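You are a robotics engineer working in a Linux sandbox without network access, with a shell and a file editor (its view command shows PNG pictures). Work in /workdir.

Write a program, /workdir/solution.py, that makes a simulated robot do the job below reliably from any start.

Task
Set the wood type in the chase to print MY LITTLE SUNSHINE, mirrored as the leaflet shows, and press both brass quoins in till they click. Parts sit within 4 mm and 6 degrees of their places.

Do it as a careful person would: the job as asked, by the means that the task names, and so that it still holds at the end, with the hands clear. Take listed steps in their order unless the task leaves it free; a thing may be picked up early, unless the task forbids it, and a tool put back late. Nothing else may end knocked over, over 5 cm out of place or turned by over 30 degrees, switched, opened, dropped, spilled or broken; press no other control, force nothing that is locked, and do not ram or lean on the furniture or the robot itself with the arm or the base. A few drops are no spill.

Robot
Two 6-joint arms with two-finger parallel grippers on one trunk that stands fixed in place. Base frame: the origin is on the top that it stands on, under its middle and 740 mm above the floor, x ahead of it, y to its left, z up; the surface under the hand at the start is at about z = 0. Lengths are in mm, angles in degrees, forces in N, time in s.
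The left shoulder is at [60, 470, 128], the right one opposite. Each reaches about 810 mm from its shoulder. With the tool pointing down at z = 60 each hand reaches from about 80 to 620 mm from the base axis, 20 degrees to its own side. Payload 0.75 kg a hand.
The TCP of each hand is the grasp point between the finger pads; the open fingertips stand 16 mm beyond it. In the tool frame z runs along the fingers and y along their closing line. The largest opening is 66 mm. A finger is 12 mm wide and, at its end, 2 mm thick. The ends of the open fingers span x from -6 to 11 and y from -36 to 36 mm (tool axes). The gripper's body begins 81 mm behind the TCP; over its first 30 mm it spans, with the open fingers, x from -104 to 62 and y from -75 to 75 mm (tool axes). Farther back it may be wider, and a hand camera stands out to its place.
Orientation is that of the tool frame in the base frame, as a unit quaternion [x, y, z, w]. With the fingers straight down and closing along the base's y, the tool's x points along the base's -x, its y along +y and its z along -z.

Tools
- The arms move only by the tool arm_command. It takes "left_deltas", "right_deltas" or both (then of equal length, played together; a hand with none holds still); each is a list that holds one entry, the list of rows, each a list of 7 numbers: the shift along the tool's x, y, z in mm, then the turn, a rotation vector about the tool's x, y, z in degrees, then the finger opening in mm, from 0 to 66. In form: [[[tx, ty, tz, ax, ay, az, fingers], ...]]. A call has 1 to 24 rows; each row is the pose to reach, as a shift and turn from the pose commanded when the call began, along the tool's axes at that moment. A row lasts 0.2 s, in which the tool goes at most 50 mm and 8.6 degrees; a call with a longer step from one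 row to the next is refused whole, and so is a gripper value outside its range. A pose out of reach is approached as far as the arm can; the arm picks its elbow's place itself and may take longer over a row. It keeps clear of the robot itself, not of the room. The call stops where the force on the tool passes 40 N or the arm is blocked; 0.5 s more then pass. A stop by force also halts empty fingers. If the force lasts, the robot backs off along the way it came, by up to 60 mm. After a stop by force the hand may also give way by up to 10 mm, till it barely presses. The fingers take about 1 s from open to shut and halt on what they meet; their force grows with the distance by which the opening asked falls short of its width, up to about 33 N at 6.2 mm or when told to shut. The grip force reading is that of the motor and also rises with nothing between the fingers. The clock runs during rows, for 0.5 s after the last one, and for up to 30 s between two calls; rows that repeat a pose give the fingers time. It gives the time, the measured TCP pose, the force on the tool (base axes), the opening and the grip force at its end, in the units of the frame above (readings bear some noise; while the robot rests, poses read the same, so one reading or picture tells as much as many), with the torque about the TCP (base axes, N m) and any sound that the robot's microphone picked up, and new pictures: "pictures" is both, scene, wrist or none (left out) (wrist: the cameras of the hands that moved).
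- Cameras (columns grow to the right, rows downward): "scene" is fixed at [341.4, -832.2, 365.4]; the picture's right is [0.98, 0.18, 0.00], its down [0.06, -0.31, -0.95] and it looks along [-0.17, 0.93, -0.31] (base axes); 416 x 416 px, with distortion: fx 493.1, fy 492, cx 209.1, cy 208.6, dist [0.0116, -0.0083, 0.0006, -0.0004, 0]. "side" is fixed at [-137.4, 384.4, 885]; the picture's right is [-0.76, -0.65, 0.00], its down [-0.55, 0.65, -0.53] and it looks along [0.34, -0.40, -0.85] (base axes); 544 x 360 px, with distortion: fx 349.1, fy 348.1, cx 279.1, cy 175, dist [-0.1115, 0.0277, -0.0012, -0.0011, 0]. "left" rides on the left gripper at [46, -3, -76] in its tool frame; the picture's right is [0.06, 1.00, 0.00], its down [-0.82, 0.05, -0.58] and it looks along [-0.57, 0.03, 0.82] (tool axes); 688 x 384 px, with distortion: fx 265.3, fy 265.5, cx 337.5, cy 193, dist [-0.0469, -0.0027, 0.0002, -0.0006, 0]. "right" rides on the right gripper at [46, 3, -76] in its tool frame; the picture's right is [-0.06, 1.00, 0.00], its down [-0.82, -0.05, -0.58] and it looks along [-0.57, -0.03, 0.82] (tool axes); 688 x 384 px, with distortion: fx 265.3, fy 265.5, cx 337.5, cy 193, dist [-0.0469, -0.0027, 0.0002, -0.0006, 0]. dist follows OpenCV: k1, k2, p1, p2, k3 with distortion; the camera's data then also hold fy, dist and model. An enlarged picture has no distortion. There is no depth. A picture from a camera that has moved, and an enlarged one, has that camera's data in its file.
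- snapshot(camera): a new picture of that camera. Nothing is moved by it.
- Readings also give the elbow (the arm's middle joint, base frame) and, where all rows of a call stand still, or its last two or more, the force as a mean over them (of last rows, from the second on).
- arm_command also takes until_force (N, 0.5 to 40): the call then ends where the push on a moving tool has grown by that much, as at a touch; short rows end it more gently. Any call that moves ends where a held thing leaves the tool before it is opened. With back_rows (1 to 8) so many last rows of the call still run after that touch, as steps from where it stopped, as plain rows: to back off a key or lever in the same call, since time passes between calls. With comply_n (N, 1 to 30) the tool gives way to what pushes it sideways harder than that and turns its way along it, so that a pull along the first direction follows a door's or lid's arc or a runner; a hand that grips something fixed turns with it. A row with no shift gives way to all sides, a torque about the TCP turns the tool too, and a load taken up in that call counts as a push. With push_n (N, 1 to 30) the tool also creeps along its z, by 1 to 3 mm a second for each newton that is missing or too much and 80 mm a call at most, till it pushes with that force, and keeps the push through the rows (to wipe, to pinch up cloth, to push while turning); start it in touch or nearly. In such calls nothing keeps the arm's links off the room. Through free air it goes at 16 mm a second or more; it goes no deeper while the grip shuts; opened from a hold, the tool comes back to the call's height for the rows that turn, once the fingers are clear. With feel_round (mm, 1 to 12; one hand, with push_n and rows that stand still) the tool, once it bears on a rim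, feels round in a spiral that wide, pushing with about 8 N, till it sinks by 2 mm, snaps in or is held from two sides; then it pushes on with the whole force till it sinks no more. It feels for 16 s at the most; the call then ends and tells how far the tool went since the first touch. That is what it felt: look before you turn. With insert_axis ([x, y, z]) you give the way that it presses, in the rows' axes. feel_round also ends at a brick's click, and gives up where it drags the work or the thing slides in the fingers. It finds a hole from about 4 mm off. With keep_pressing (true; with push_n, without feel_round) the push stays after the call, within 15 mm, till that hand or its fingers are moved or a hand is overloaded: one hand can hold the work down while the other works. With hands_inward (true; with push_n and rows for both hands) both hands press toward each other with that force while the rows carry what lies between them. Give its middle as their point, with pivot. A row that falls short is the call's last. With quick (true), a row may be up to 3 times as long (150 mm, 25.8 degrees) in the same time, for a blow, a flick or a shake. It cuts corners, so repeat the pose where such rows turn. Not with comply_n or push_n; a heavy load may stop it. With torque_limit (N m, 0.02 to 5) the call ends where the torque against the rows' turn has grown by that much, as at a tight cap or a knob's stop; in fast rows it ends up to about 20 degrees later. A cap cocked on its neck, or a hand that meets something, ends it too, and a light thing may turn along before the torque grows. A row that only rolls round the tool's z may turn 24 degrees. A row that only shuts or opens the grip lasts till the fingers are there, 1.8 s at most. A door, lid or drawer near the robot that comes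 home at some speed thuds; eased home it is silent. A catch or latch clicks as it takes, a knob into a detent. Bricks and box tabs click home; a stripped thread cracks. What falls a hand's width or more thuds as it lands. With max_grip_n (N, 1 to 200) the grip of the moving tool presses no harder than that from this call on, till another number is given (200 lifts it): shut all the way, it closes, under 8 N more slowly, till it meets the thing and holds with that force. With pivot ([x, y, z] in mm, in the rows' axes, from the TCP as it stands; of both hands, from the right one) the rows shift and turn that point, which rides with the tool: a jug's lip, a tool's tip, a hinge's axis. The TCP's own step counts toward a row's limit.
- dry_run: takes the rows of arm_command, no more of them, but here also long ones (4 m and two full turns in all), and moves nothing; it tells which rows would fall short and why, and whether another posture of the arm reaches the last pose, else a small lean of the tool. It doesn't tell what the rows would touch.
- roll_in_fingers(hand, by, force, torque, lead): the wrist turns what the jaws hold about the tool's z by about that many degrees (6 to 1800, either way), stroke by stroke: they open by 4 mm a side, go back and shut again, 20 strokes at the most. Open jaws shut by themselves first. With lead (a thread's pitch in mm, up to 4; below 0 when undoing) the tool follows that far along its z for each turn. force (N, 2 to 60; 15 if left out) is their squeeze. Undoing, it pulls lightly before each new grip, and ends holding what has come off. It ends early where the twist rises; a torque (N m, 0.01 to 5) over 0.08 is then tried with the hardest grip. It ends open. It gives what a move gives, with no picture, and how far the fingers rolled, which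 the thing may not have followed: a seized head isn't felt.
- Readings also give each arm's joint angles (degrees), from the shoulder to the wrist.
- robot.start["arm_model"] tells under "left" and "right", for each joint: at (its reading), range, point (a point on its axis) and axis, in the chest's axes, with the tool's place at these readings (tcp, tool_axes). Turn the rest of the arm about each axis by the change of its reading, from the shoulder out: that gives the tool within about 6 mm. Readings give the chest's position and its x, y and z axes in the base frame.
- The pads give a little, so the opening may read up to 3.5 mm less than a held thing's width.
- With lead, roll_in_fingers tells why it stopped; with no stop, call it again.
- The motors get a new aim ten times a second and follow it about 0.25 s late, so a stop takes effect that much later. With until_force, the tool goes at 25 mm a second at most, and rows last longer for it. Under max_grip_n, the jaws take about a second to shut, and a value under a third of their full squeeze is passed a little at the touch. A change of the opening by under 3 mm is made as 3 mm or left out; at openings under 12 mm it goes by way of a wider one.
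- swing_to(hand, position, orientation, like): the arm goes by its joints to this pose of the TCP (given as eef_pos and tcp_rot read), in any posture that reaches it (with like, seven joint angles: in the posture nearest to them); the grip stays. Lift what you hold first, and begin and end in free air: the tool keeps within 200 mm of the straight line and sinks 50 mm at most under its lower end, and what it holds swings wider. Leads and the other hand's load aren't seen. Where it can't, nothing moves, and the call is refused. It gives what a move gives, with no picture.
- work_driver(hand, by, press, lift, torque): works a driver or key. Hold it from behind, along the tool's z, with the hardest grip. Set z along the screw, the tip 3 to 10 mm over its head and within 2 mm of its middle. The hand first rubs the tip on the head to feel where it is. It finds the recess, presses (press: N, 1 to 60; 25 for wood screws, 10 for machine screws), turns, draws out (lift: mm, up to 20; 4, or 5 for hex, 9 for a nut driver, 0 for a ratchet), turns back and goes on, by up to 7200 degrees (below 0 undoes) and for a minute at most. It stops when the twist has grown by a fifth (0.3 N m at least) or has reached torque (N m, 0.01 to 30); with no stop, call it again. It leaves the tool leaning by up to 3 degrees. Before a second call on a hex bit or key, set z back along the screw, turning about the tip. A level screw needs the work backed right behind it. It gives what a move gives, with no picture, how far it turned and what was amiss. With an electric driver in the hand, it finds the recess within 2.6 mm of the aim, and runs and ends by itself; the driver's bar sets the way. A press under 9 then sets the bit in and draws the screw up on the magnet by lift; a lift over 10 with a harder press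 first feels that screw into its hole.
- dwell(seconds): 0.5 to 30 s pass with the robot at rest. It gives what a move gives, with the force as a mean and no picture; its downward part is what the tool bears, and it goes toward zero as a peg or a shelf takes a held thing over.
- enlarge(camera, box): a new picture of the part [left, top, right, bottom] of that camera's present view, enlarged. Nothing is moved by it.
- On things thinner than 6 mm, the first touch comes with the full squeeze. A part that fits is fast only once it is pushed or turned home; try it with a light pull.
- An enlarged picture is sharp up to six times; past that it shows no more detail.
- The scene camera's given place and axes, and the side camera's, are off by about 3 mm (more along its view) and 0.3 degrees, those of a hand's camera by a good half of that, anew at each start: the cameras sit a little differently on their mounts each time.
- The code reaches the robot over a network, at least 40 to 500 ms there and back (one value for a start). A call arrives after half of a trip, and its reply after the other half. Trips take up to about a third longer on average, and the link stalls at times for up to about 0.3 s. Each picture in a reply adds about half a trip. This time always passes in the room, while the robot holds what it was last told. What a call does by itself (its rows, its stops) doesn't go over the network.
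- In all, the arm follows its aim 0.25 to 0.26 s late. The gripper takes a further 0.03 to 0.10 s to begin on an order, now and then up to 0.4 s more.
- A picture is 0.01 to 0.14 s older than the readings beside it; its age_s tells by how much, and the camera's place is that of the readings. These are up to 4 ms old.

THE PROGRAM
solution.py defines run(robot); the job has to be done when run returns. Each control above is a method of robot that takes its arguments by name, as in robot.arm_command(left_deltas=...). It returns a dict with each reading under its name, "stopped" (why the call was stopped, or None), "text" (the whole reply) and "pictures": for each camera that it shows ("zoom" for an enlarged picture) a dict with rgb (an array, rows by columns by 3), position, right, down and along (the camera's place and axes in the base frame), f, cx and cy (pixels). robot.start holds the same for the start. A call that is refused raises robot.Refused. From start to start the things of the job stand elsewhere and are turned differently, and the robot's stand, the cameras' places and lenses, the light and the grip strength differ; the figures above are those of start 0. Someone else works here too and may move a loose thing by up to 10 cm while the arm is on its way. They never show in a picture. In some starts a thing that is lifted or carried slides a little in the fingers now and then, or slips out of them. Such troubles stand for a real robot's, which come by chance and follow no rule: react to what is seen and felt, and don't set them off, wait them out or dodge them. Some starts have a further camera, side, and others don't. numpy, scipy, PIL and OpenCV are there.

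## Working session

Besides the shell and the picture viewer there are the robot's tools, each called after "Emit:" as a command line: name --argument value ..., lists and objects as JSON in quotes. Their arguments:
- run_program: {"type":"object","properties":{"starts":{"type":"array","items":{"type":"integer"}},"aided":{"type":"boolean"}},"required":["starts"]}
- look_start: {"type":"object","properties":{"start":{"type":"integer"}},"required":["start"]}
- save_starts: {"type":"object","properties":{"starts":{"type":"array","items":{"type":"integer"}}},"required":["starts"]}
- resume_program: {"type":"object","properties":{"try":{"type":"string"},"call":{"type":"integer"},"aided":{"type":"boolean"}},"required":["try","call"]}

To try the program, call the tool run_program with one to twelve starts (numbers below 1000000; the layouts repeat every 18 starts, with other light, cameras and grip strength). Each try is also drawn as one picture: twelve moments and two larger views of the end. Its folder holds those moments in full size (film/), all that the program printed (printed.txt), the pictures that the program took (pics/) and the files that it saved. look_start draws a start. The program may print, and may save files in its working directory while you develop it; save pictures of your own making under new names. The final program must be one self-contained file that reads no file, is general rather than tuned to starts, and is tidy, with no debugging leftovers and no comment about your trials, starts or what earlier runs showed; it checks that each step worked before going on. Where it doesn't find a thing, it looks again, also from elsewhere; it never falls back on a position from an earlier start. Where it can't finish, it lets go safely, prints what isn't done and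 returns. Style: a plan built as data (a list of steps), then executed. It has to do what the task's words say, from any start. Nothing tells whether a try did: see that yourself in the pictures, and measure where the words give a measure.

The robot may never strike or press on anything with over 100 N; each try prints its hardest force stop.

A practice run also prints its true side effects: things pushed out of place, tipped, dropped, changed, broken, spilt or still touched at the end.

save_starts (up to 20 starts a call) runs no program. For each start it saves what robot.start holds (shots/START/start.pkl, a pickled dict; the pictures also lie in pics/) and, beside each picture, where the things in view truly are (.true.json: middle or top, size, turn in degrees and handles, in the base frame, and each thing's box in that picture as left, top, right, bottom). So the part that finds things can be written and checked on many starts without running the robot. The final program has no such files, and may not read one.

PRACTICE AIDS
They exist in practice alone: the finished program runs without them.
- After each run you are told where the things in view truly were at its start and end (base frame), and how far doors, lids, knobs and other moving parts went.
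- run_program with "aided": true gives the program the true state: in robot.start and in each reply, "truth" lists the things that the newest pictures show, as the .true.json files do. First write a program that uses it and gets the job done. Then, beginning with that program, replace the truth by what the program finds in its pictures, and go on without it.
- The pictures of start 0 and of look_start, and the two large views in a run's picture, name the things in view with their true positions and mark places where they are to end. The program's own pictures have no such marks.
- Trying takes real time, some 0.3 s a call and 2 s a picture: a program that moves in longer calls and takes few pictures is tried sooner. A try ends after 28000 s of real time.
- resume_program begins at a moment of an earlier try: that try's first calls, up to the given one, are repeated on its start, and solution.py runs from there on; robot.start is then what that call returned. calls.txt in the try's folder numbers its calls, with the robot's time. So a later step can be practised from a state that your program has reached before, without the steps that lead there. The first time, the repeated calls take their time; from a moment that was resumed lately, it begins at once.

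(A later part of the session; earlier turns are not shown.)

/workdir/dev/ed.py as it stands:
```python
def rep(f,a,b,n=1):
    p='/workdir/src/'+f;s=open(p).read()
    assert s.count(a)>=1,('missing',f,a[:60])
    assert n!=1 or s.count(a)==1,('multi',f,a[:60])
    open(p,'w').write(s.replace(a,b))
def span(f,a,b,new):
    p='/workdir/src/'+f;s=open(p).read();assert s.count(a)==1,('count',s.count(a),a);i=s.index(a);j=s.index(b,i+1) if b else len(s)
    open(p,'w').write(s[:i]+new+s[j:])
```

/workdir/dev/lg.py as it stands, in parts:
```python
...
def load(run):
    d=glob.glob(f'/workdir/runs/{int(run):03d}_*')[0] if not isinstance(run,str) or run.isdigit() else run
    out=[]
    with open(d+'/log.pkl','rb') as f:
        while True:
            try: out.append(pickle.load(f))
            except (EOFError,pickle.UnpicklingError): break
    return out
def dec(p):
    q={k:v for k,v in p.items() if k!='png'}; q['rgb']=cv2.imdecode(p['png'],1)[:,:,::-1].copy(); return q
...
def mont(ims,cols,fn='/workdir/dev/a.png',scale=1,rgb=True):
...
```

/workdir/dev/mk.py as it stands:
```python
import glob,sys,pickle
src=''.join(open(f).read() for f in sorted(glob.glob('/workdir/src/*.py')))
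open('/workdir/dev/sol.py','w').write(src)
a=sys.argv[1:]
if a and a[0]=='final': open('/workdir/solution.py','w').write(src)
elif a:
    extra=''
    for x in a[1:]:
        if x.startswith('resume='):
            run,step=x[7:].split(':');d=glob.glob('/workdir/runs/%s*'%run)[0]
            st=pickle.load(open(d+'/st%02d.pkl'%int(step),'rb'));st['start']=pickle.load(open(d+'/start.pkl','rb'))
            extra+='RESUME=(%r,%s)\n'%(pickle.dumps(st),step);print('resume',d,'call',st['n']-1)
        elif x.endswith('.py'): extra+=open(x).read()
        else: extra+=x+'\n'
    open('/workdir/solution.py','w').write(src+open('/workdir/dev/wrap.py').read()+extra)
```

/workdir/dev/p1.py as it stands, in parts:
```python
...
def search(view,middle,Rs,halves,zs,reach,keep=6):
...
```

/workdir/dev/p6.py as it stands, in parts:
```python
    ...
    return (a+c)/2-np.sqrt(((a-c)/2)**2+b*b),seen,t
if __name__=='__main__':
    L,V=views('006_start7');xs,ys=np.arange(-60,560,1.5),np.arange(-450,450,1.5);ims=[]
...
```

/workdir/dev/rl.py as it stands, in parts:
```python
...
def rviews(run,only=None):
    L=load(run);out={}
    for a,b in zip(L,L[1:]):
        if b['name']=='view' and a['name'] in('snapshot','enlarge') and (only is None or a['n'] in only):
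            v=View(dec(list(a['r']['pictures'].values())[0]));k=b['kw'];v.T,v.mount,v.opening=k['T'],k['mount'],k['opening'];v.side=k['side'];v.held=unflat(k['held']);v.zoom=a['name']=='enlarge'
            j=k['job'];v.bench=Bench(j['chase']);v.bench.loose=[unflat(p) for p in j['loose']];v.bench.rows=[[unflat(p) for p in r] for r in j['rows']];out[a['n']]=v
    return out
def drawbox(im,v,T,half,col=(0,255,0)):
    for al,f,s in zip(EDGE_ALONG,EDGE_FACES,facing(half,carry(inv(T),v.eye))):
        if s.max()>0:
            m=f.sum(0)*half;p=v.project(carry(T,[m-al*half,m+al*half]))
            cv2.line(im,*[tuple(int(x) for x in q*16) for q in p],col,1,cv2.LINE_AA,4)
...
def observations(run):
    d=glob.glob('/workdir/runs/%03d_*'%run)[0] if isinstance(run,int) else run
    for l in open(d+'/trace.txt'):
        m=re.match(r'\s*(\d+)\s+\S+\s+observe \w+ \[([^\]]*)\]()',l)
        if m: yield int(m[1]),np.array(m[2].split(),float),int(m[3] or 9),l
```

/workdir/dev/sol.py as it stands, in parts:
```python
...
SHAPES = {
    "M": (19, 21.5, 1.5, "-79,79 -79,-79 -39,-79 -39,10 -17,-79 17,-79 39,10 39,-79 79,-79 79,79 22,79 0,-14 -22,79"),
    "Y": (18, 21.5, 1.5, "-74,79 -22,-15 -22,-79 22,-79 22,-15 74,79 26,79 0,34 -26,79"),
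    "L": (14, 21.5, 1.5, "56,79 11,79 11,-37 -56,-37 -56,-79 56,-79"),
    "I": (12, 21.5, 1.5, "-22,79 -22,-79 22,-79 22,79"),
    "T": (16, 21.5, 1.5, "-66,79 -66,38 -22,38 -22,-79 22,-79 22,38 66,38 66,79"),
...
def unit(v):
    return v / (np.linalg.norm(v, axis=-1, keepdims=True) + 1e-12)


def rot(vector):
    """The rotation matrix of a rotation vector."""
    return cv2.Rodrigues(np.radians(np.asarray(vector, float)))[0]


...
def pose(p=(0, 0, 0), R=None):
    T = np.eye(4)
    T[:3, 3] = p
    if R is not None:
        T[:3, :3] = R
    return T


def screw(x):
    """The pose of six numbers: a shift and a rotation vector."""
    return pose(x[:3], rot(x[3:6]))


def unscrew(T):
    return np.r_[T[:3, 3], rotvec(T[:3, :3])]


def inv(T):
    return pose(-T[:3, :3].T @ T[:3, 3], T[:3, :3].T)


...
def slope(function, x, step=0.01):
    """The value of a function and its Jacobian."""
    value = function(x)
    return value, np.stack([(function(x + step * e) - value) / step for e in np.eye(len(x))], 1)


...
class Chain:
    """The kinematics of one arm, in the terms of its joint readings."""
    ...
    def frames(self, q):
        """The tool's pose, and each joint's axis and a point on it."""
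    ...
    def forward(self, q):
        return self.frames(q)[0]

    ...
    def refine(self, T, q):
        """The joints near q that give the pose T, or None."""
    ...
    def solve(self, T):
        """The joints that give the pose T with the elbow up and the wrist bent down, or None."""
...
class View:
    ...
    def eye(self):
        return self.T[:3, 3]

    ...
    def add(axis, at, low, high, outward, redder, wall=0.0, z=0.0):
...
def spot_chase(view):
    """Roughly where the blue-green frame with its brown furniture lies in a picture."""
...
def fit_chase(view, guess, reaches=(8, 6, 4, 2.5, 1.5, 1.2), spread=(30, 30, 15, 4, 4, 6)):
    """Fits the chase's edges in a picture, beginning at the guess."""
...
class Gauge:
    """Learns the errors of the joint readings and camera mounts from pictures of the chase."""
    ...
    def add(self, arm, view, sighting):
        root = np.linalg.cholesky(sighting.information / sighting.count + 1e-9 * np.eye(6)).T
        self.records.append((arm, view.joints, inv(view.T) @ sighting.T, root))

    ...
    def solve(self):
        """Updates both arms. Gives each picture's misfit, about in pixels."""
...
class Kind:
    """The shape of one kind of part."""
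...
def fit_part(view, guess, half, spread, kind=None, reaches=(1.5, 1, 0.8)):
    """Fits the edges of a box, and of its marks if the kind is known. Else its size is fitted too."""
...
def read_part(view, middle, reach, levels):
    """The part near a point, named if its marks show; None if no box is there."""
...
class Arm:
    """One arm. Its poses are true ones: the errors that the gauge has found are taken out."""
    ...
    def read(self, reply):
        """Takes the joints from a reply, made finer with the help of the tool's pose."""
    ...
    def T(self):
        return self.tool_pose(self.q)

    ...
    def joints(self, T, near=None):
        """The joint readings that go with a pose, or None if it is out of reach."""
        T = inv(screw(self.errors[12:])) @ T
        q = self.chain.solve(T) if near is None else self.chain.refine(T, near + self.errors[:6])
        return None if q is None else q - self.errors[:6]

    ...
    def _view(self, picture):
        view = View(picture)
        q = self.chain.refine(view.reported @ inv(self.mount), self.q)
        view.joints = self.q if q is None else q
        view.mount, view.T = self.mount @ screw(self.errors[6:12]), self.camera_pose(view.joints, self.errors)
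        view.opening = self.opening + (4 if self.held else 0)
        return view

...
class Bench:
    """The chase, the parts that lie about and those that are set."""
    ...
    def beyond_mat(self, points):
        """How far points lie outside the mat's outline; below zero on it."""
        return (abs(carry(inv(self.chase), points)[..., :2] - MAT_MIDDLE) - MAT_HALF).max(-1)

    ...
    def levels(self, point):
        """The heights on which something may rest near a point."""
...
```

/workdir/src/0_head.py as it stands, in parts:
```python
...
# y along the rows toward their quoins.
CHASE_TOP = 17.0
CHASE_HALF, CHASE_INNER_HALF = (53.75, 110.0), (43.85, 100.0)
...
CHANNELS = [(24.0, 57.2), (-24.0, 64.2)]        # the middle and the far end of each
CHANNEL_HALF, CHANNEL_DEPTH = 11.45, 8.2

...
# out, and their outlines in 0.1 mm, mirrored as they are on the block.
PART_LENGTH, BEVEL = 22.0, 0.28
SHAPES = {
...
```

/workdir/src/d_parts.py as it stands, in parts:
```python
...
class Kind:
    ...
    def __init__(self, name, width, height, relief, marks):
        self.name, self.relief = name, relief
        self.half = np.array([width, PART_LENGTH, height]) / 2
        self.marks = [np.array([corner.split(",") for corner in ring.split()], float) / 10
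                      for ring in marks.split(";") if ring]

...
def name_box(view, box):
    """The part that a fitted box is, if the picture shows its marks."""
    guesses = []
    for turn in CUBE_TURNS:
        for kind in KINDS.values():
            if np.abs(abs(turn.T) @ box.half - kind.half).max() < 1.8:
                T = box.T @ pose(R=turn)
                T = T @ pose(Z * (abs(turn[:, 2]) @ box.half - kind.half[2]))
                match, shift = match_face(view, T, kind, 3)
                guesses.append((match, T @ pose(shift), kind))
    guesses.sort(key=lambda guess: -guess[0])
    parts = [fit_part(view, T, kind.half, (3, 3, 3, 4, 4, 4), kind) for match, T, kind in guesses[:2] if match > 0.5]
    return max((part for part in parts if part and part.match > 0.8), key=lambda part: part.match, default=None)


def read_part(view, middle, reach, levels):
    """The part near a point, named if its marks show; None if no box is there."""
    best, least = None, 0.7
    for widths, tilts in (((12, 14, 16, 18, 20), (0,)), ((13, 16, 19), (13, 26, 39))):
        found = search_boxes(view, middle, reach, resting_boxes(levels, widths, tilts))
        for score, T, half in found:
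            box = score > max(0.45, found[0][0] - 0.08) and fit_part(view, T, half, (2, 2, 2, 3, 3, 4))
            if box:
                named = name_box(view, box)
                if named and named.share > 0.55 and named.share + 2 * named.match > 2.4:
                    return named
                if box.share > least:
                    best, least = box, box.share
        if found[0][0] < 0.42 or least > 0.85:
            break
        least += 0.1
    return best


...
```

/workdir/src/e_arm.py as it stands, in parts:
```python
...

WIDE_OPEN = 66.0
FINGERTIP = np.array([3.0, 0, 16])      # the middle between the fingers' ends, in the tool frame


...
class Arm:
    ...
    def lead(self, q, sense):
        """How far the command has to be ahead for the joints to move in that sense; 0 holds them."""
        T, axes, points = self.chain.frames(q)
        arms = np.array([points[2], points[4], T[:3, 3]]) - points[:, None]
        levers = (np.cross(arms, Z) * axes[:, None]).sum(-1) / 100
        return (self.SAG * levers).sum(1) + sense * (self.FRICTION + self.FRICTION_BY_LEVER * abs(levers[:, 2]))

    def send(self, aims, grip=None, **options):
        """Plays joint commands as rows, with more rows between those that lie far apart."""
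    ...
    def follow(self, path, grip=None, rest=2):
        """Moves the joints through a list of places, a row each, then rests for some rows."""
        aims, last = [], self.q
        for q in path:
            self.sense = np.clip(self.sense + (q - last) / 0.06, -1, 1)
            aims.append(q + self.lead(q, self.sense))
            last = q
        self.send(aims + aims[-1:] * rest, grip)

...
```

```bash
cd /workdir; cut -c1-190 runs/011_start3/trace.txt | head -112
```

```text
 235  443.9  === step 2 set M in row 1 wall 403
 235  443.9  set_part 0 M
 235  443.9   next_move <M [  76.3 -210.2   15.4] tilt2 yaw-124 h s0.95 m0.83> T[262.9 -87.4  19.6] -> <right ax[-0. -1. -0.] z[ 0.  0. -1.] o34 siteNone>  
 235  443.9   pick <M [  76.3 -210.2   15.4] tilt2 yaw-124 h s0.95 m0.83> <right ax[-0. -1. -0.] z[ 0.  0. -1.] o34 siteNone>
 239  456.6    observe right [  76.3 -210.2   15.4] <M [  76.3 -210.2   15.4] tilt2 yaw-124 h s0.95 m0.83> -> (<M [  76.7 -206.9   12. ] tilt0 yaw-123 h s0.79 m0.95> V)  
 240  458.7    glide T[  79.2 -208.6   47.7] -> None off[-0.6 -0.2 -1.4] F[-0.5  0.7  6.2] w34.0 
 240  458.7    settle T[  79.2 -208.6   47.7] 1.5 2 -> True off[-0.6 -0.2 -1.4] 
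 241  460.4    glide T[  79.2 -208.6   29.7] -> None off[-0.6 -0.4 -1.8] F[1.6 0.7 6.4] w34.0 
 242  461.6    settle T[  79.2 -208.6   29.7] 1.0 3 -> True off[-0.2 -0.9  0.2] 
 245  465.8    glide T[  79.2 -208.6   37.7] T[  79.2 -208.6   76.8] -> None off[0.6 1.5 0.8] F[ 0.3 -0.1 -8. ] w21.0 
 245  465.8   pick -> True  
 245  465.8   insert <right ax[-0. -1. -0.] z[ 0.  0. -1.] o34 siteNone> 0
 247  471.2    measure_held right -> <M [ 2.7 -0.2 19.1] tilt179 yaw-90 h s0.88 m0.82> rot[0.1 1.5 0.3] 
 248  471.2    see_chase right -> T[239.2   3.   17.9] d[ 0.4 -0.1  0.9 -0.2  0.5  0. ] 
 249  473.1    glide T[264.2 -81.6  66.5] -> None off[-0.9  0.3  0.7] F[ -8.5 -12.6  -2.6] w21.0 
 249  473.1    settle T[264.2 -81.6  66.5] (1.5 1.0 2) 3 -> True off[-0.9  0.3  0.7] 
 250  474.7    glide T[264.1 -81.7  51.5] -> None off[-0.4 -1.1 -1.4] F[1.9 2.5 4.7] w21.0 
 253  478.5    settle T[264.1 -81.7  51.5] (1.0 0.7 1.2) 3 -> False off[-0.7 -1.4 -1.4] 
 254  481.8    glide T[264.  -81.7  44.5] T[269.5 -81.7  43.4] T[265.9 -81.7  38.1] T[263.3 -81.7  37.6] -> None off[0.8 0.6 1.8] F[ 7.7 12.5 -0.7] w21.1 
 255  483.7    glide T[263.3 -87.2  39.1] -> None off[0.7 1.1 0.7] F[ 7.9 16.2 -3. ] w21.1 
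 255  483.7    let_go right 33.9999540685715
 258  487.6     glide T[264.2 -86.1  53.9] T[264.2 -86.1  94.9] -> None off[-0.5 -0.2  1.8] F[ 0.8  0.6 -6.8] w34.1 
 258  487.6    check_set right 0 <M [263.6 -88.2  19.8] tilt0 yaw-0 h s0.88 m0.82>
 259  487.6     see_chase right -> T[239.1   3.3  17.4] d[ 0.3  0.2  0.4 -0.1  0.2 -0.1] 
 260  487.6     see_in_row V M T[262.9 -87.4  19.6] -> <M [262.6 -89.   21.6] tilt1 yaw0 h s0.90 m0.93>  
 260  487.6  === step 3 set Y in row 1 wall 462
 260  487.6  set_part 0 Y
 260  487.6   next_move <Y [ 348.2 -114.1   18.6] tilt0 yaw80 h s0.90 m0.99> T[262.9 -70.5  19.6] -> <right ax[0. 1. 0.] z[ 0.  0. -1.] o34 siteNone>  
 260  487.6   pick <Y [ 348.2 -114.1   18.6] tilt0 yaw80 h s0.90 m0.99> <right ax[0. 1. 0.] z[ 0.  0. -1.] o34 siteNone>
 262  492.1    observe right [ 348.2 -114.1   18.6] <Y [ 348.2 -114.1   18.6] tilt0 yaw80 h s0.90 m0.99> -> (<Y [ 348.3 -118.    17.9] tilt0 yaw80 h s1.00 m0.99> V)  
 263  494.1    glide T[ 351.2 -118.5   53.7] -> None off[-0.8 -0.8 -3.8] F[1.4 3.2 6.4] w34.2 
 265  496.7    settle T[ 351.2 -118.5   53.7] 1.5 2 -> False off[-1.5 -0.6 -1.8] 
 266  498.4    glide T[ 351.2 -118.5   35.7] -> None off[-1.2 -0.6 -1.6] F[0.2 2.6 6.1] w34.2 
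 269  502.2    settle T[ 351.2 -118.5   35.7] 1.0 3 -> False off[-1.3 -0.1  0.9] 
 272  506.2    glide T[ 351.2 -118.5   43.7] T[ 351.2 -118.5   77.6] -> None off[-0.2  0.7  1.4] F[-1.7 -1.  -7.2] w21.0 
 272  506.2   pick -> True  
 272  506.2   insert <right ax[0. 1. 0.] z[ 0.  0. -1.] o34 siteNone> 0
 274  510.1    measure_held right -> <Y [ 2.2 -0.1 19.7] tilt179 yaw90 h s0.91 m0.83> rot[-0.3  1.1  0.1] 
 275  510.1    see_chase right -> T[239.    7.   17.2] d[ 0.3  3.9  0.2 -0.3  0.9  0.1] 
 276  512.2    glide T[265.  -64.6  66.3] -> None off[ 0.2  2.1 -0.7] F[ -8.6 -14.7  -1.2] w21.0 
 277  513.5    settle T[265.  -64.6  66.3] (1.5 1.0 2) 3 -> True off[ 0.9 -0.9 -0.4] 
 278  515.2    glide T[264.7 -64.6  51.3] -> None off[-0.6 -0.6 -2.2] F[1.3 1.  4.9] w21.0 
 281  519.0    settle T[264.7 -64.6  51.3] (1.0 0.7 1.2) 3 -> False off[-0.2 -1.3 -2.4] 
 282  522.1    glide T[264.6 -64.7  44.3] T[270.1 -64.7  43.2] T[266.4 -64.7  37.9] T[263.8 -64.7  37.5] -> None off[0.4 0.6 2.8] F[ 9.4 15.1 -1.2] w21.1 
 283  523.9    glide T[263.9 -70.2  39. ] -> None off[0.2 1.3 1.2] F[ 6.9 17.2 -2.4] w21.1 
 283  523.9    let_go right 33.99996473926402
 286  527.9     glide T[264.3 -69.   54.4] T[264.3 -69.   95.4] -> None off[0.3 1.7 3.1] F[-1.2 -1.6 -8.3] w34.1 
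 286  527.9    check_set right 0 <Y [263.1 -71.2  20.2] tilt0 yaw-0 h s0.91 m0.83>
 287  527.9     see_chase right -> T[238.7   3.   16.6] d[-0.1 -0.1 -0.4 -0.3  1.2  0.1] 
 288  527.9     see_in_row V Y T[262.9 -70.5  19.6] -> None  
 289  527.9     observe right [263.1 -71.2  20.2] -> (<Y [263.7 -66.9  23.2] tilt2 yaw0 h s0.97 m0.91> V)  
 289  527.9   next_move <Y [263.7 -66.9  23.2] tilt2 yaw0 h s0.97 m0.91> T[262.9 -70.5  19.6] -> <right ax[0. 1. 0.] z[ 0.  0. -1.] o34 siteNone>  
 289  527.9   pick <Y [263.7 -66.9  23.2] tilt2 yaw0 h s0.97 m0.91> <right ax[0. 1. 0.] z[ 0.  0. -1.] o34 siteNone>
 291  530.6    observe right [263.7 -66.9  23.2] <Y [263.7 -66.9  23.2] tilt2 yaw0 h s0.97 m0.91> -> (<Y [262.8 -67.1  23.4] tilt2 yaw-0 h s0.81 m0.90> V)  
 292  532.8    glide T[262.7 -70.1  59.1] -> None off[-0.1  0.3 -2.2] F[0.  3.8 5.7] w34.0 
 294  535.3    settle T[262.7 -70.1  59.1] 1.5 2 -> False off[-0.   1.3 -1.9] 
 295  537.0    glide T[262.7 -70.1  41.1] -> None off[-0.7 -2.3 -3.7] F[0.3 2.3 4.6] w34.0 
 297  539.5    settle T[262.7 -70.1  41.1] 1.0 3 -> True off[ 0.5 -0.9 -0.6] 
 300  543.4    glide T[262.7 -70.1  49.1] T[262.7 -70.1  75.5] -> None off[0.8 0.4 1.5] F[-0.5 -1.2 -8.1] w21.0 
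 300  543.4   pick -> True  
 300  543.4   insert <right ax[0. 1. 0.] z[ 0.  0. -1.] o34 siteNone> 0
 302  545.1    measure_held right -> <Y [ 4.4 -0.1 19.4] tilt179 yaw90 h s0.93 m0.82> rot[-0.4  1.4  0.1] 
 303  545.1    see_chase right -> T[238.5   6.9  16.4] d[-0.3  3.8 -0.6 -0.6  1.3  0.2] 
 304  547.3    glide T[264.8 -66.5  65.5] -> None off[0.7 0.  0.1] F[ -8.8 -13.6  -2. ] w21.0 
 304  547.3    settle T[264.8 -66.5  65.5] (1.5 1.0 2) 3 -> True off[0.7 0.  0.1] 
 305  548.9    glide T[264.5 -66.6  50.5] -> None off[-0.7 -0.3 -1.5] F[1.2 1.9 4.7] w21.0 
 308  552.7    settle T[264.5 -66.6  50.5] (1.0 0.7 1.2) 3 -> False off[-0.4 -1.  -0.7] 
 309  556.0    glide T[264.4 -66.7  43.5] T[269.8 -66.7  42.3] T[266.1 -66.7  37.1] T[263.6 -66.8  36.7] -> None off[ 1.  -0.1  3.2] F[ 7.6 11.8 -2.3] w21.1 
 310  557.7    glide T[263.6 -72.2  38.2] -> None off[0.8 1.3 1.7] F[ 8.5 18.  -2.8] w21.1 
 310  557.7    let_go right 34.000021412514286
 313  561.7     glide T[264.5 -71.1  54.1] T[264.5 -71.1  95.1] -> None off[0.4 1.5 2. ] F[-0.5 -0.4 -8. ] w34.1 
 313  561.7    check_set right 0 <Y [263.7 -71.2  20.8] tilt1 yaw-0 h s0.93 m0.82>
 314  561.7     see_chase right -> T[238.5   3.   16.7] d[-0.3 -0.  -0.3 -0.3  1.2  0. ] 
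 315  561.7     see_in_row V Y T[262.9 -70.5  19.6] -> None  
 316  561.7     observe right [263.7 -71.2  20.8] -> (<Y [263.4 -67.2  23.2] tilt2 yaw0 h s0.92 m0.90> V)  
 316  561.7   next_move <Y [263.4 -67.2  23.2] tilt2 yaw0 h s0.92 m0.90> T[262.9 -70.5  19.6] -> <right ax[0. 1. 0.] z[ 0.  0. -1.] o34 siteNone>  
 316  561.7   pick <Y [263.4 -67.2  23.2] tilt2 yaw0 h s0.92 m0.90> <right ax[0. 1. 0.] z[ 0.  0. -1.] o34 siteNone>
 318  564.4    observe right [263.4 -67.2  23.2] <Y [263.4 -67.2  23.2] tilt2 yaw0 h s0.92 m0.90> -> (<Y [263.  -67.4  22.6] tilt2 yaw0 h s0.94 m0.92> V)  
 319  566.5    glide T[263.  -70.4  58.4] -> None off[-2.6 -1.5 -2.4] F[0.5 2.8 6.6] w34.2 
 320  567.8    settle T[263.  -70.4  58.4] 1.5 2 -> True off[ 0.9 -1.1  0.2] 
 321  569.4    glide T[263.  -70.4  40.4] -> None off[-2.3 -0.4 -1.7] F[1.5 2.4 5.5] w34.2 
 323  572.0    settle T[263.  -70.4  40.4] 1.0 3 -> True off[ 0.5 -0.4 -0.3] 
 326  575.7    glide T[263.  -70.4  48.4] T[263.  -70.4  76.3] -> None off[-0.1  0.3  1.2] F[ 0.7 -1.4 -8.1] w21.0 
 326  575.7   pick -> True  
 326  575.7   insert <right ax[0. 1. 0.] z[ 0.  0. -1.] o34 siteNone> 0
 328  577.4    measure_held right -> <Y [ 3.7 -0.1 20. ] tilt179 yaw90 h s0.88 m0.82> rot[-0.2  1.   0.4] 
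 329  577.4    see_chase right -> T[238.6   3.6  17.4] d[-0.1  0.5  0.4 -0.2  1.1 -0. ] 
 330  579.4    glide T[264.5 -69.7  66.5] -> None off[-1.7  0.6 -1. ] F[ -8.9 -13.3  -2. ] w21.0 
 333  583.2    settle T[264.5 -69.7  66.5] (1.5 1.0 2) 3 -> False off[-0.4 -0.4  0.2] 
 334  584.8    glide T[264.3 -69.8  51.5] -> None off[-0.2 -0.4 -2.1] F[2.3 2.9 5.2] w21.0 
 337  588.6    settle T[264.3 -69.8  51.5] (1.0 0.7 1.2) 3 -> False off[-0.7 -0.8 -2.5] 
 338  591.7    glide T[264.1 -69.8  44.5] T[269.6 -69.8  43.4] T[265.9 -69.8  38.2] T[263.3 -69.8  37.8] -> None off[1.  0.2 2.8] F[ 9.3 13.2 -1.5] w21.1 
 339  593.4    glide T[263.3 -75.3  39.3] -> None off[0.4 3.4 2.6] F[ 9.7 21.1 -3. ] w21.1 
 339  593.4    let_go right 34.000020184507775
 342  597.3     glide T[263.7 -72.1  55.8] T[263.7 -72.1  96.8] -> None off[-0.7  0.2  2. ] F[ 0.1  0.1 -8.2] w34.0 
 342  597.3    check_set right 0 <Y [263.2 -69.   21.7] tilt1 yaw-0 h s0.88 m0.82>
 343  597.3     see_chase right -> T[238.3   2.6  16.3] d[-0.5 -0.5 -0.7 -0.4  1.  -0. ] 
 344  597.3     see_in_row V Y T[262.9 -70.5  19.6] -> None  
 345  597.3     observe right [263.2 -69.   21.7] -> (<Y [263.1 -67.4  22.4] tilt3 yaw2 h s0.89 m0.90> V)  
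 345  597.3   next_move <Y [263.1 -67.4  22.4] tilt3 yaw2 h s0.89 m0.90> T[262.9 -70.5  19.6] -> <right ax[0. 1. 0.] z[ 0.  0. -1.] o34 siteNone>  
 345  597.3   pick <Y [263.1 -67.4  22.4] tilt3 yaw2 h s0.89 m0.90> <right ax[0. 1. 0.] z[ 0.  0. -1.] o34 siteNone>
 347  600.1    observe right [263.1 -67.4  22.4] <Y [263.1 -67.4  22.4] tilt3 yaw2 h s0.89 m0.90> -> (<Y [262.  -66.9  22.5] tilt2 yaw1 h s0.83 m0.90> V)  
 348  602.1    glide T[262.1 -69.9  58.2] -> None off[-1.1 -0.3 -1.8] F[0.9 3.1 5.7] w34.2 
 349  603.4    settle T[262.1 -69.9  58.2] 1.5 2 -> True off[0.2 0.3 0.4] 
 350  605.0    glide T[262.1 -69.9  40.2] -> None off[-0.3  0.  -1.5] F[1.2 2.  4.7] w34.2 
 353  608.8    settle T[262.1 -69.9  40.2] 1.0 3 -> False off[ 0.6 -0.3 -0.6] 
 356  612.6    glide T[262.1 -69.9  48.2] T[262.1 -69.9  75.8] -> None off[1.1 1.9 2.5] F[-0.4 -0.8 -7.6] w21.0 
 356  612.6   pick -> True  
 356  612.6   insert <right ax[0. 1. 0.] z[ 0.  0. -1.] o34 siteNone> 0
 358  614.3    measure_held right -> <Y [ 3.8 -0.2 19.3] tilt179 yaw90 h s0.96 m0.81> rot[0.4 1.4 0.2] 
 359  614.3    see_chase right -> T[238.    5.   16.5] d[-0.7  1.9 -0.5 -0.6  1.3  0.1] 
 360  616.3    glide T[264.1 -67.8  65.4] -> None off[-0.6 -0.7  0.5] F[ -8.2 -13.1  -2. ] w21.0 
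```

```bash
cd /workdir/dev; grep -E "see_in_row|=== step|observe|STOP" ../runs/011_start3/trace.txt | sed -n 18,50p | cut -c1-60,100-200; cat > v1.py <<'E'
from rl import *
V=rviews(11,only=[260,288,344,247,274,275]);ims=[]
for n,v in V.items():
    if v.zoom:
        im=v.rgb.copy()
        if n>255 and n!=274:
            for p in v.bench.rows[0]: drawbox(im,v,p.T,p.half)
        ims.append(cv2.resize(im,(300,300),interpolation=cv2.INTER_AREA))
mont(ims,5,scale=.9)
E
python v1.py
```

```text
 404  673.6     see_in_row V Y T[262.9 -70.5  19.6] -> None 
 405  673.6     observe right [263.6 -70.9  21. ] -> (<Y [2690> V)  
 407  676.3    observe right [262.5 -68.5  22.7] <Y [262.5 -> (<Y [262.5 -68.7  22.8] tilt2 yaw0 h s0.92 m0.91> V)  
 432  708.8     see_in_row V Y T[262.9 -70.5  19.6] -> None 
 433  708.8     observe right [263.4 -68.5  22.3] -> (<Y [2692> V)  
 435  711.4    observe right [262.1 -67.3  22.6] <Y [262.1 -> (<Y [261.9 -67.7  22.2] tilt1 yaw1 h s0.92 m0.93> V)  
 456  738.6     see_in_row V Y T[262.9 -70.5  19.6] -> None 
 457  738.6     observe right [263.6 -68.2  21.1] -> (<Y [26.89> V)  
 459  741.3    observe right [261.9 -68.7  22.6] <Y [261.9 --> (<None [261.5 -70.4  19.1] tilt4 yaw180 h[20.1 22.9 17.7] s0.93 m0.00> V)  
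 462  744.5     observe right [437.5  50.5  15. ] -> (<None 22.2 15.9] s0.98 m0.00> V)  
 463  744.5     observe right [452.5 -33.5  15. ] -> (None V
 466  749.1     observe right [ 458.5 -287.    15. ] -> (Non
 467  749.1     observe right [ 163. -284.   15.] -> (None V
 468  749.1     observe right [ 368.5 -347.    15. ] -> (Non
 474  759.6     observe left [422.5  56.5  15. ] -> (<None [1.9 16.1] s0.85 m0.00> V)  
 480  770.7     observe right [ 455.5 -324.5   15. ] -> (Non
 481  770.7     observe right [431.5  26.5  15. ] -> (<None 22.2 16.2] s0.94 m0.00> V)  
 484  774.4     observe right [ 166. -320.   15.] -> (None V
 487  779.7     observe right [ 152.5 -327.5   15. ] -> (Non
 491  789.4     observe left [454. 334.  15.] -> (None V)  
 494  793.8     observe left [151. 244.  15.] -> (None V)  
 495  793.8     observe left [149.5 334.   15. ] -> (None V)
 499  804.6     observe left [440.5  55.   15. ] -> (<None [1.9 16.5] s0.88 m0.00> V)  
 502  809.0     observe left [455.5 329.5  15. ] -> (None V)
 508  820.3     observe right [ 457. -320.   15.] -> (None V
 511  824.0     observe right [ 163. -326.   15.] -> (None V
 512  824.0     observe right [ 452.5 -326.    15. ] -> (Non
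 517  838.7     observe right [  80.5 -345.5   15. ] -> (Non
 526  863.1    observe left [261.5 -70.4  19.1] <None [261.517.7] s0.93 m0.00> -> (<Y [261.  -66.9  19.6] tilt1 yaw-0 h s0.70 m0.99> V)  
 528  866.1    observe left [437.3  46.2  14.2] <None [437.36.5] s0.88 m0.00> -> (<None [434.7  51.3  14.9] tilt1 yaw97 h[19.6 21.5 15.7] s0.96 m0.00> V)  
 531  874.0    observe right [434.7  51.3  14.9] <None [434.15.7] s0.96 m0.00> -> (<None [436.9  45.8  15.2] tilt1 yaw98 h[19.8 22.  15.9] s0.87 m0.00> V)  
 534  883.8    observe left [436.9  45.8  15.2] <None [436.95.9] s0.87 m0.00> -> (<None [439.9  50.9  15. ] tilt2 yaw96 h[19.5 21.8 15.5] s0.91 m0.00> V)  
 537  895.0    observe right [261.  -66.9  19.6] <Y [261.  --> (<Y [261.2 -71.5  22.5] tilt3 yaw0 h s1.00 m0.97> V)  
```

View /workdir/dev/a.png

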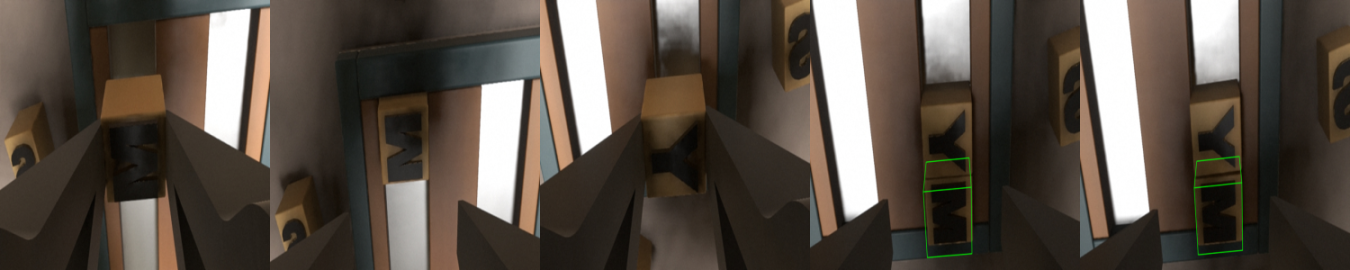

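```bash
cd /workdir/dev; cat > v3.py <<'E'
from rl import *
import sol,sys
def setup(run,top,ztop):
    L=load(run)
    class Rb: start=None
    Rb.start=[e for e in L if e['name']=='start'][0]['r'];Rb.start['pictures']={c:dec(p) for c,p in Rb.start['pictures'].items()}
    arms=[Arm(Rb,'right'),Arm(Rb,'left')];recs=[];prev=None;zooms={}
    for e in L:
        if e['name']=='arm_command': prev=e
        if e['name']=='snapshot' and 6<e['n']<top:
            side=e['kw']['camera'];arm=arms[side=='left'];arm.read(prev['r']);v=arm._view(dec(e['r']['pictures'][side]))
            g=spot_chase(v);s=g is not None and fit_chase(v,g)
            if s and s.share>.6 and s.count>120 and v.joints[2]>30: recs.append((arm,v,s))
        if e['name']=='enlarge': zooms[e['n']]=(e,prev)
    for z in (16,17,18,19,20,ztop):
        G=Gauge(arms,pose((250,0,z)))
        for r in recs: G.add(*r)
        m=G.solve();m=G.solve();print(z,'%.2f'%(np.minimum(m,2)**2*8).sum(),'%.2f'%((G.x/G.SPREAD)**2).sum(),end=' | ')
    print()
    out=[]
    for n,p,_,l in observations(run):
        m=re.search(r'-> \(<(\w+) \[([^\]]*)\]',l)
        if m and m[1] not in('None','quoin') and n<240:
            e,prev=zooms[n];arm=arms[e['kw']['camera']=='left'];arm.read(prev['r']);v=arm._view(dec(e['r']['pictures']['zoom']))
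            q=np.array(m[2].split(),float);b=Bench(G.chase);part=read_part(v,q,5,b.levels(q))
            if part and part.kind and part.T[2,2]>.99 and part.share>.8: out.append((v,part,7 if b.beyond_mat(part.T[:3,3])<0 else 0))
    return out
obs=setup(9,53,18)+setup(10,122,18)
for bev,gs in ((.28,1),(.15,1),(.28,1.012),(.15,1.012),(0.05,1.02)):
    sol.BEVEL=bev;r=[]
    for v,p,lev in obs:
        k=Kind(p.kind.name,*SHAPES[p.kind.name]);k.marks=[m*gs for m in k.marks]
        f=fit_part(v,p.T,k.half,(5,5,5,4,4,4),k);f=fit_part(v,f.T,k.half,(5,5,5,4,4,4),k)
        r.append((f.T[2,3]-10.75-lev,f.share,f.match,v.eye[2],lev,v.mount[1,3]<0))
    r=np.array(r);print(bev,gs,'dz %.2f sd %.2f share %.3f match %.3f'%(r[:,0].mean(),r[:,0].std(),r[:,1].mean(),r[:,2].mean()),len(r),[round(r[r[:,4]==l,0].mean(),2) for l in (0,7)],[round(r[r[:,5]==l,0].mean(),2) for l in (0,1)])
E
python v3.py
```

```text
16 52.03 8.51 | 17 48.05 7.23 | 18 46.58 6.69 | 19 47.57 6.94 | 20 51.07 7.94 | 18 46.58 6.69 | 
16 294.78 34.01 | 17 280.70 27.49 | 18 267.50 22.99 | 19 256.97 20.64 | 20 250.78 20.54 | 18 267.50 22.99 | 
0.28 1 dz 2.95 sd 1.49 share 0.902 match 0.977 49 [np.float64(3.73), np.float64(2.84)] [np.float64(3.55), np.float64(2.38)]
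0.15 1 dz 0.34 sd 1.57 share 0.901 match 0.972 49 [np.float64(1.34), np.float64(0.2)] [np.float64(1.0), np.float64(-0.29)]
0.28 1.012 dz 2.68 sd 1.51 share 0.901 match 0.975 49 [np.float64(3.36), np.float64(2.58)] [np.float64(3.25), np.float64(2.13)]
0.15 1.012 dz 0.23 sd 1.62 share 0.900 match 0.973 49 [np.float64(1.12), np.float64(0.1)] [np.float64(0.91), np.float64(-0.43)]
0.05 1.02 dz -1.94 sd 1.72 share 0.887 match 0.967 49 [np.float64(-0.86), np.float64(-2.09)] [np.float64(-1.23), np.float64(-2.62)]
```

```bash
cd /workdir/dev; cat > v4.py <<'E'
from rl import *
import sys
from scipy.optimize import least_squares
def recs(run,top):
    fn='recs%d.pkl'%run
    try: return pickle.load(open(fn,'rb'))
    except Exception: pass
    L=load(run)
    class Rb: start=None
    Rb.start=[e for e in L if e['name']=='start'][0]['r'];Rb.start['pictures']={c:dec(p) for c,p in Rb.start['pictures'].items()}
    arms=[Arm(Rb,'right'),Arm(Rb,'left')];out=[];prev=None;last={}
    for e in L:
        if e['name']=='arm_command': prev=e
        if e['name']=='snapshot' and 6<e['n']<top:
            side=e['kw']['camera'];arm=arms[side=='left'];q0=arm.q;arm.read(prev['r']);v=arm._view(dec(e['r']['pictures'][side]))
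            g=spot_chase(v);s=g is not None and fit_chase(v,g)
            if s and s.share>.6 and s.count>120: out.append((e['n'],side=='left',v.joints,arm.q.copy(),inv(v.T)@s.T,np.linalg.cholesky(s.information/s.count+1e-9*np.eye(6)).T,np.sign(arm.q-q0)))
    r=(out,[(a.chain,a.mount) for a in arms]);pickle.dump(r,open(fn,'wb'));return r
def fit(R,A,feats,show=False,useq=2):
    nf=len(feats);per=18+6*nf
    sp=np.r_[Gauge.ARM_SPREAD,np.repeat([f[1] for f in feats],6)];sp=np.r_[sp,sp,30,30,5]
    def lev(ch,q):
        T,axes,points=ch.frames(q);arms=np.array([points[2],points[4],T[:3,3]])-points[:,None]
        return ((np.cross(arms,Z)*axes[:,None]).sum(-1)/100*np.array([[0,0,0],[.11,.14,.1],[0,.1,.1],[0,0,.28],[0,0,.28],[0,0,0]])).sum(1)
    F=[]
    for r in R:
        q=r[useq];d=dict(gain=(q-[60,20,70,0,80,0])/60,sag=lev(A[r[1]][0],q),back=r[6],sin=np.sin(np.radians(q)),cos=np.cos(np.radians(q)),sgn=np.sign(lev(A[r[1]][0],q)))
        F.append(np.array([d[f[0]] for f in feats]).reshape(nf,6))
    def res(x):
        C=pose((250+x[-3],x[-2],18),rot(Z*x[-1]));o=[]
        for r,f in zip(R,F):
            e=x[:-3].reshape(2,-1)[int(r[1])];ch,mount=A[r[1]]
            cam=screw(e[12:18])@ch.forward(r[useq]+e[:6]+(e[18:].reshape(nf,6)*f).sum(0))@mount@screw(e[6:12])
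            o.append(r[5]@unscrew(inv(cam@r[4])@C))
        return np.array(o)
    x=np.zeros(len(sp))
    for it in range(7):
        r,J=slope(lambda x:res(x).ravel(),x);m=np.linalg.norm(r.reshape(-1,6),axis=1)
        w=np.repeat(8/(1+(m/max(1.5,np.median(m)))**2),6)
        x=x-np.linalg.solve(J.T@(J*w[:,None])+np.diag(sp**-2.),J.T@(w*r)+x/sp**2)
    m=np.linalg.norm(res(x),axis=1)
    print(feats,'res %.0f prior %.0f'%((np.minimum(m,2)**2*8).sum(),((x/sp)**2).sum()),'med %.2f'%np.median(m),np.sort(m)[-6:],x[-3:])
    if show:
        np.set_printoptions(precision=2)
        for e in x[:-3].reshape(2,-1): print('   ',e[:12],e[18:])
        np.set_printoptions(precision=1)
if __name__=='__main__':
  for run,top in ((9,53),(10,122)):
    R,A=recs(run,top);print(run,len(R))
    fit(R,A,[]);fit(R,A,[],useq=3)
    for f in ([('gain',.5)],[('sag',1)],[('back',.3)],[('sgn',.3)],[('sin',.5),('cos',.5)]): fit(R,A,f,run==10)
E
python v4.py
```

```text
9 20
[] res 65 prior 6 med 0.53 [0.7 0.7 0.8 0.9 1.1 1.3] [-1.4  2.2  0.2]
[] res 77 prior 9 med 0.56 [0.7 0.7 0.9 1.1 1.1 1.2] [-1.9  2.6  0.3]
[('gain', 0.5)] res 45 prior 8 med 0.43 [0.6 0.6 0.6 0.7 1.  1.1] [-2.9  2.9  0.3]
[('sag', 1)] res 54 prior 7 med 0.42 [0.6 0.7 0.7 0.8 1.1 1.2] [-2.3  2.5  0.2]
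[('back', 0.3)] res 53 prior 7 med 0.45 [0.6 0.7 0.7 0.9 1.1 1.1] [-2.4  2.7  0.2]
[('sgn', 0.3)] res 50 prior 6 med 0.36 [0.5 0.7 0.7 0.7 1.1 1.2] [-1.6  2.7  0.1]
[('sin', 0.5), ('cos', 0.5)] res 38 prior 8 med 0.40 [0.5 0.5 0.5 0.5 0.9 1.2] [-2.2  2.5  0.3]
10 52
[] res 430 prior 22 med 0.74 [ 1.7  3.2  4.5  5.4  5.8 26.5] [-11.2   3.    0. ]
[] res 465 prior 22 med 0.79 [ 2.3  2.8  3.6  4.6  4.9 27.1] [-10.2   2.8   0.1]
[('gain', 0.5)] res 398 prior 18 med 0.69 [ 2.2  2.9  3.8  4.3  5.4 25.9] [-10.2   2.8   0.1]
    [-0.45 -0.09  0.18  1.97  2.16  0.44  0.48  0.4  -0.27 -0.15  0.36  0.24] [0.07 0.27 0.28 0.04 0.19 0.  ]
    [ 1.13  0.49 -0.39 -4.04  3.12 -3.26  1.49 -0.77 -0.84 -0.06  0.04  0.02] [ 0.12  0.44  0.58 -0.14  0.39  0.  ]
[('sag', 1)] res 396 prior 25 med 0.72 [ 1.7  3.   4.6  4.7  5.4 26.9] [-9.8  2.3 -0. ]
    [-0.5   0.02  0.39  1.97  2.07  0.45  0.38  0.52 -1.02 -0.22  0.38  0.26] [0.   0.04 0.17 0.18 0.04 0.  ]
    [ 1.12  1.31  0.7  -4.04  2.86 -3.36  1.78 -0.56 -2.37 -0.21  0.01 -0.02] [ 0.    0.48  1.67  0.18 -0.61  0.  ]
[('back', 0.3)] res 377 prior 26 med 0.70 [ 1.6  2.6  3.7  3.9  4.4 26. ] [-11.4   3.4   0. ]
    [-0.31 -0.13  0.35  1.99  2.03  0.55  0.25  0.51 -0.6  -0.17  0.41  0.28] [0.01 0.01 0.01 0.04 0.   0.02]
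    [ 1.22  0.6  -0.33 -4.02  3.18 -3.19  1.28 -0.18 -2.01 -0.09  0.09  0.05] [-0.01  0.27  0.52 -0.04  0.42 -0.01]
[('sgn', 0.3)] res 395 prior 18 med 0.70 [ 1.7  3.9  4.9  5.   6.2 27. ] [-10.9   2.7   0. ]
    [-0.38 -0.11  0.35  1.98  2.03  0.51  0.36  0.18 -0.65 -0.23  0.38  0.26] [ 0.    0.01 -0.03  0.   -0.    0.  ]
    [ 1.21  0.35  0.07 -4.02  2.73 -3.24  1.58 -0.6  -2.05 -0.16  0.03  0.01] [ 0.   -0.03 -0.01  0.01 -0.05  0.  ]
[('sin', 0.5), ('cos', 0.5)] res 324 prior 21 med 0.59 [ 1.4  1.7  2.5  2.6  5.3 23.9] [-10.8   3.5   0.1]
    [-0.51  0.37  0.19  2.01  2.04  0.49  0.49  0.47 -0.54 -0.17  0.36  0.24] [ 0.12  0.04  0.01  0.03  0.09 -0.01  0.1  -0.43 -0.2  -0.02 -0.12  0.02]
    [ 0.55  0.42  0.61 -4.16  3.26 -3.13  1.29  0.2  -1.18  0.07  0.07  0.04] [ 0.66  0.22 -0.72 -0.15 -0.21  0.06  0.17 -0.09 -0.36  0.08 -0.31  0.05]
```

```bash
cd /workdir/dev; cat > v5.py <<'E'
from rl import *
L=load(10)
st=[e for e in L if e['name']=='start'][0]['r'];ch=Chain(st,'left');t=0
for e in L:
    k=e['kw']
    if e['name']=='swing_to' and k['hand']=='left': T=pose(k['position'],Rotation.from_quat(k['orientation']).as_matrix())
    if e['name']=='arm_command' and 'left_deltas' in k and e['n']<90:
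        rows=k['left_deltas'][0];T=T@screw(rows[-1][:6]);q=np.array(e['r']['left_joint angles'])[Chain.JOINTS]
        if e['n'] in (33,35,41,56,58,60,62,76,78): print(e['n'],len(rows),'dt %.1f'%(e['r']['t']-t-.2*len(rows)),q,ch.refine(T,q)-q)
    t=e['r'].get('t',t) or t
E
python v5.py
```

```text
33 23 dt 1.0 [  33.7   25.9   69.    37.9   91.6 -154.3] [-0.  -0.1 -0.5  0.2  0.1 -0.3]
35 10 dt 1.1 [  52.6   54.9   25.1   21.9  115.3 -120.3] [ 0.3  0.7 -3.9  0.1  1.   0.4]
41 16 dt 1.1 [ 86.   58.5  22.5 -30.7 118.6  69.8] [ 0.1 -0.7 -0.4 -0.3  0.   0.5]
56 12 dt 1.0 [  87.    26.8   53.5  -21.4   94.7 -137.3] [-0.1  0.  -1.2  0.   0.4 -0. ]
58 15 dt 1.1 [  56.     3.8  109.    27.2   40.4 -133.4] [-0.1 -1.7 -0.3  0.3 -0.3  0.1]
60 15 dt 1.1 [  53.4   55.4   22.5   26.5  112.6 -115. ] [ 0.2 -1.4  0.7 -0.  -0.6 -0.2]
62 11 dt 1.0 [ 65.1  30.1  41.4   3.8 105.1 -65.5] [-0.  -2.6  0.2  0.1 -0.3 -0.1]
76 17 dt 1.1 [ 70.8  40.3  23.5   3.9 113.3 119.9] [-0.3  1.2 -3.9  0.3  1.4  0.3]
78 9 dt 1.1 [ 91.2  26.2  57.6 -21.2  93.3 137.8] [ 0.1 -2.5 -0.1 -0.2 -0.1  0.2]
```

```bash
cd /workdir/dev; python - <<'E'
from ed import *
rep('0_head.py','CHASE_TOP = 17.0','CHASE_TOP = 18.0')
rep('0_head.py','CHANNEL_HALF, CHANNEL_DEPTH = 11.45, 8.2','CHANNEL_HALF, CHANNEL_DEPTH = 11.45, 8.0')
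rep('0_head.py','22.0, 0.28','22.0, 0.14')
span('e_arm.py','        aims, last = [], self.q\n','        self.send(aims + aims','''        aims = []
        for last, q in itertools.pairwise([self.q, *path]):
            self.sense = np.clip(self.sense + (q - last) / 0.06, -1, 1)
            count = int(abs(q - last).max() / JOINT_STEP) + 1
            aims += list(np.linspace(last, q, count + 1)[1:] + self.lead(q, self.sense))
''')
rep('e_arm.py','WIDE_OPEN = 66.0\n','WIDE_OPEN = 66.0\nJOINT_STEP = 8.2                        # in longer rows the joints fall behind\n')
rep('d_parts.py','''    return max((part for part in parts if part and part.match > 0.8), key=lambda part: part.match, default=None)
''','''    parts = [part for part in parts if part and part.match > part.kind.least_match]
    return max(parts, key=lambda part: part.match, default=None)
''')
rep('d_parts.py','''        self.name, self.relief = name, relief
''','''        self.name, self.relief = name, relief
        self.least_match = 0.8 if relief else 0.62
''')
rep('d_parts.py','named.share + 2 * named.match > 2.4:','named.share + 2 * (named.match - named.kind.least_match) > 0.8:')
E
python mk.py; cat > v6.py <<'E'
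from rl import *
for run in (9,10):
    L=load(run);V={}
    for a,b in zip(L,L[1:]):
        if b['name']=='view': V[a['n']]=b['kw']['T']
    r=[]
    for n,p,_,l in observations(run):
        m=re.search(r'-> \(<(\w+) \[([^\]]*)\]',l)
        if m and p[2]==15:
            q=np.array(m[2].split(),float);e=V[n][:3,3];ray=p-e;q2=e+(q-e)*(15-e[2])/(q[2]-e[2]);h=unit(ray[:2]);d=(p-q2)[:2]
            r.append((m[1]=='None',np.degrees(np.arctan2(np.linalg.norm(ray[:2]),-ray[2])),d@h,d@[-h[1],h[0]],*d))
    r=np.array(r)
    for k in (0,1): print(run,k,(r[:,0]==k).sum(),r[r[:,0]==k,1:].mean(0),r[r[:,0]==k,1:].std(0))
E
python v6.py; cat k1.py | head -40
```

```text
9 0 35 [38.6  0.6 -1.6  2.   0.5] [13.1 14.4  6.2  9.8 12.2]
9 1 48 [33.6  0.6 -1.2  0.4 -2.6] [15.2  9.6  5.8  7.7  7.9]
10 0 22 [34.4  0.   1.3  0.1  1.8] [13.3  5.6  5.9  4.8  6.4]
10 1 24 [40.5 -2.3  0.2  0.9  3.5] [13.2  9.1  4.5  6.1  7.6]
from lg import *;from sol import *;import time
class R: start=pickle.load(open('../shots/7/start.pkl','rb'))
j=Job(R);a=j.arms[0]
print([k for k in KINDS if KINDS[k].symmetric])
for a in j.arms:
  print(a.q,a.reach(j.rest_pose(a)))
  for yaw in (-170,-90,0,90,170):
    T=pose((274,0,40),hand_down(yaw,20));t=time.time();q=a.joints(T);print(yaw,q,time.time()-t)
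j.bench.chase=pose((250,0,17))
for a in j.arms:
    t=time.time();P=j.gauge_poses(a,10);print(time.time()-t)
    for T in P: print(T[:3,3],a.joints(T))
```

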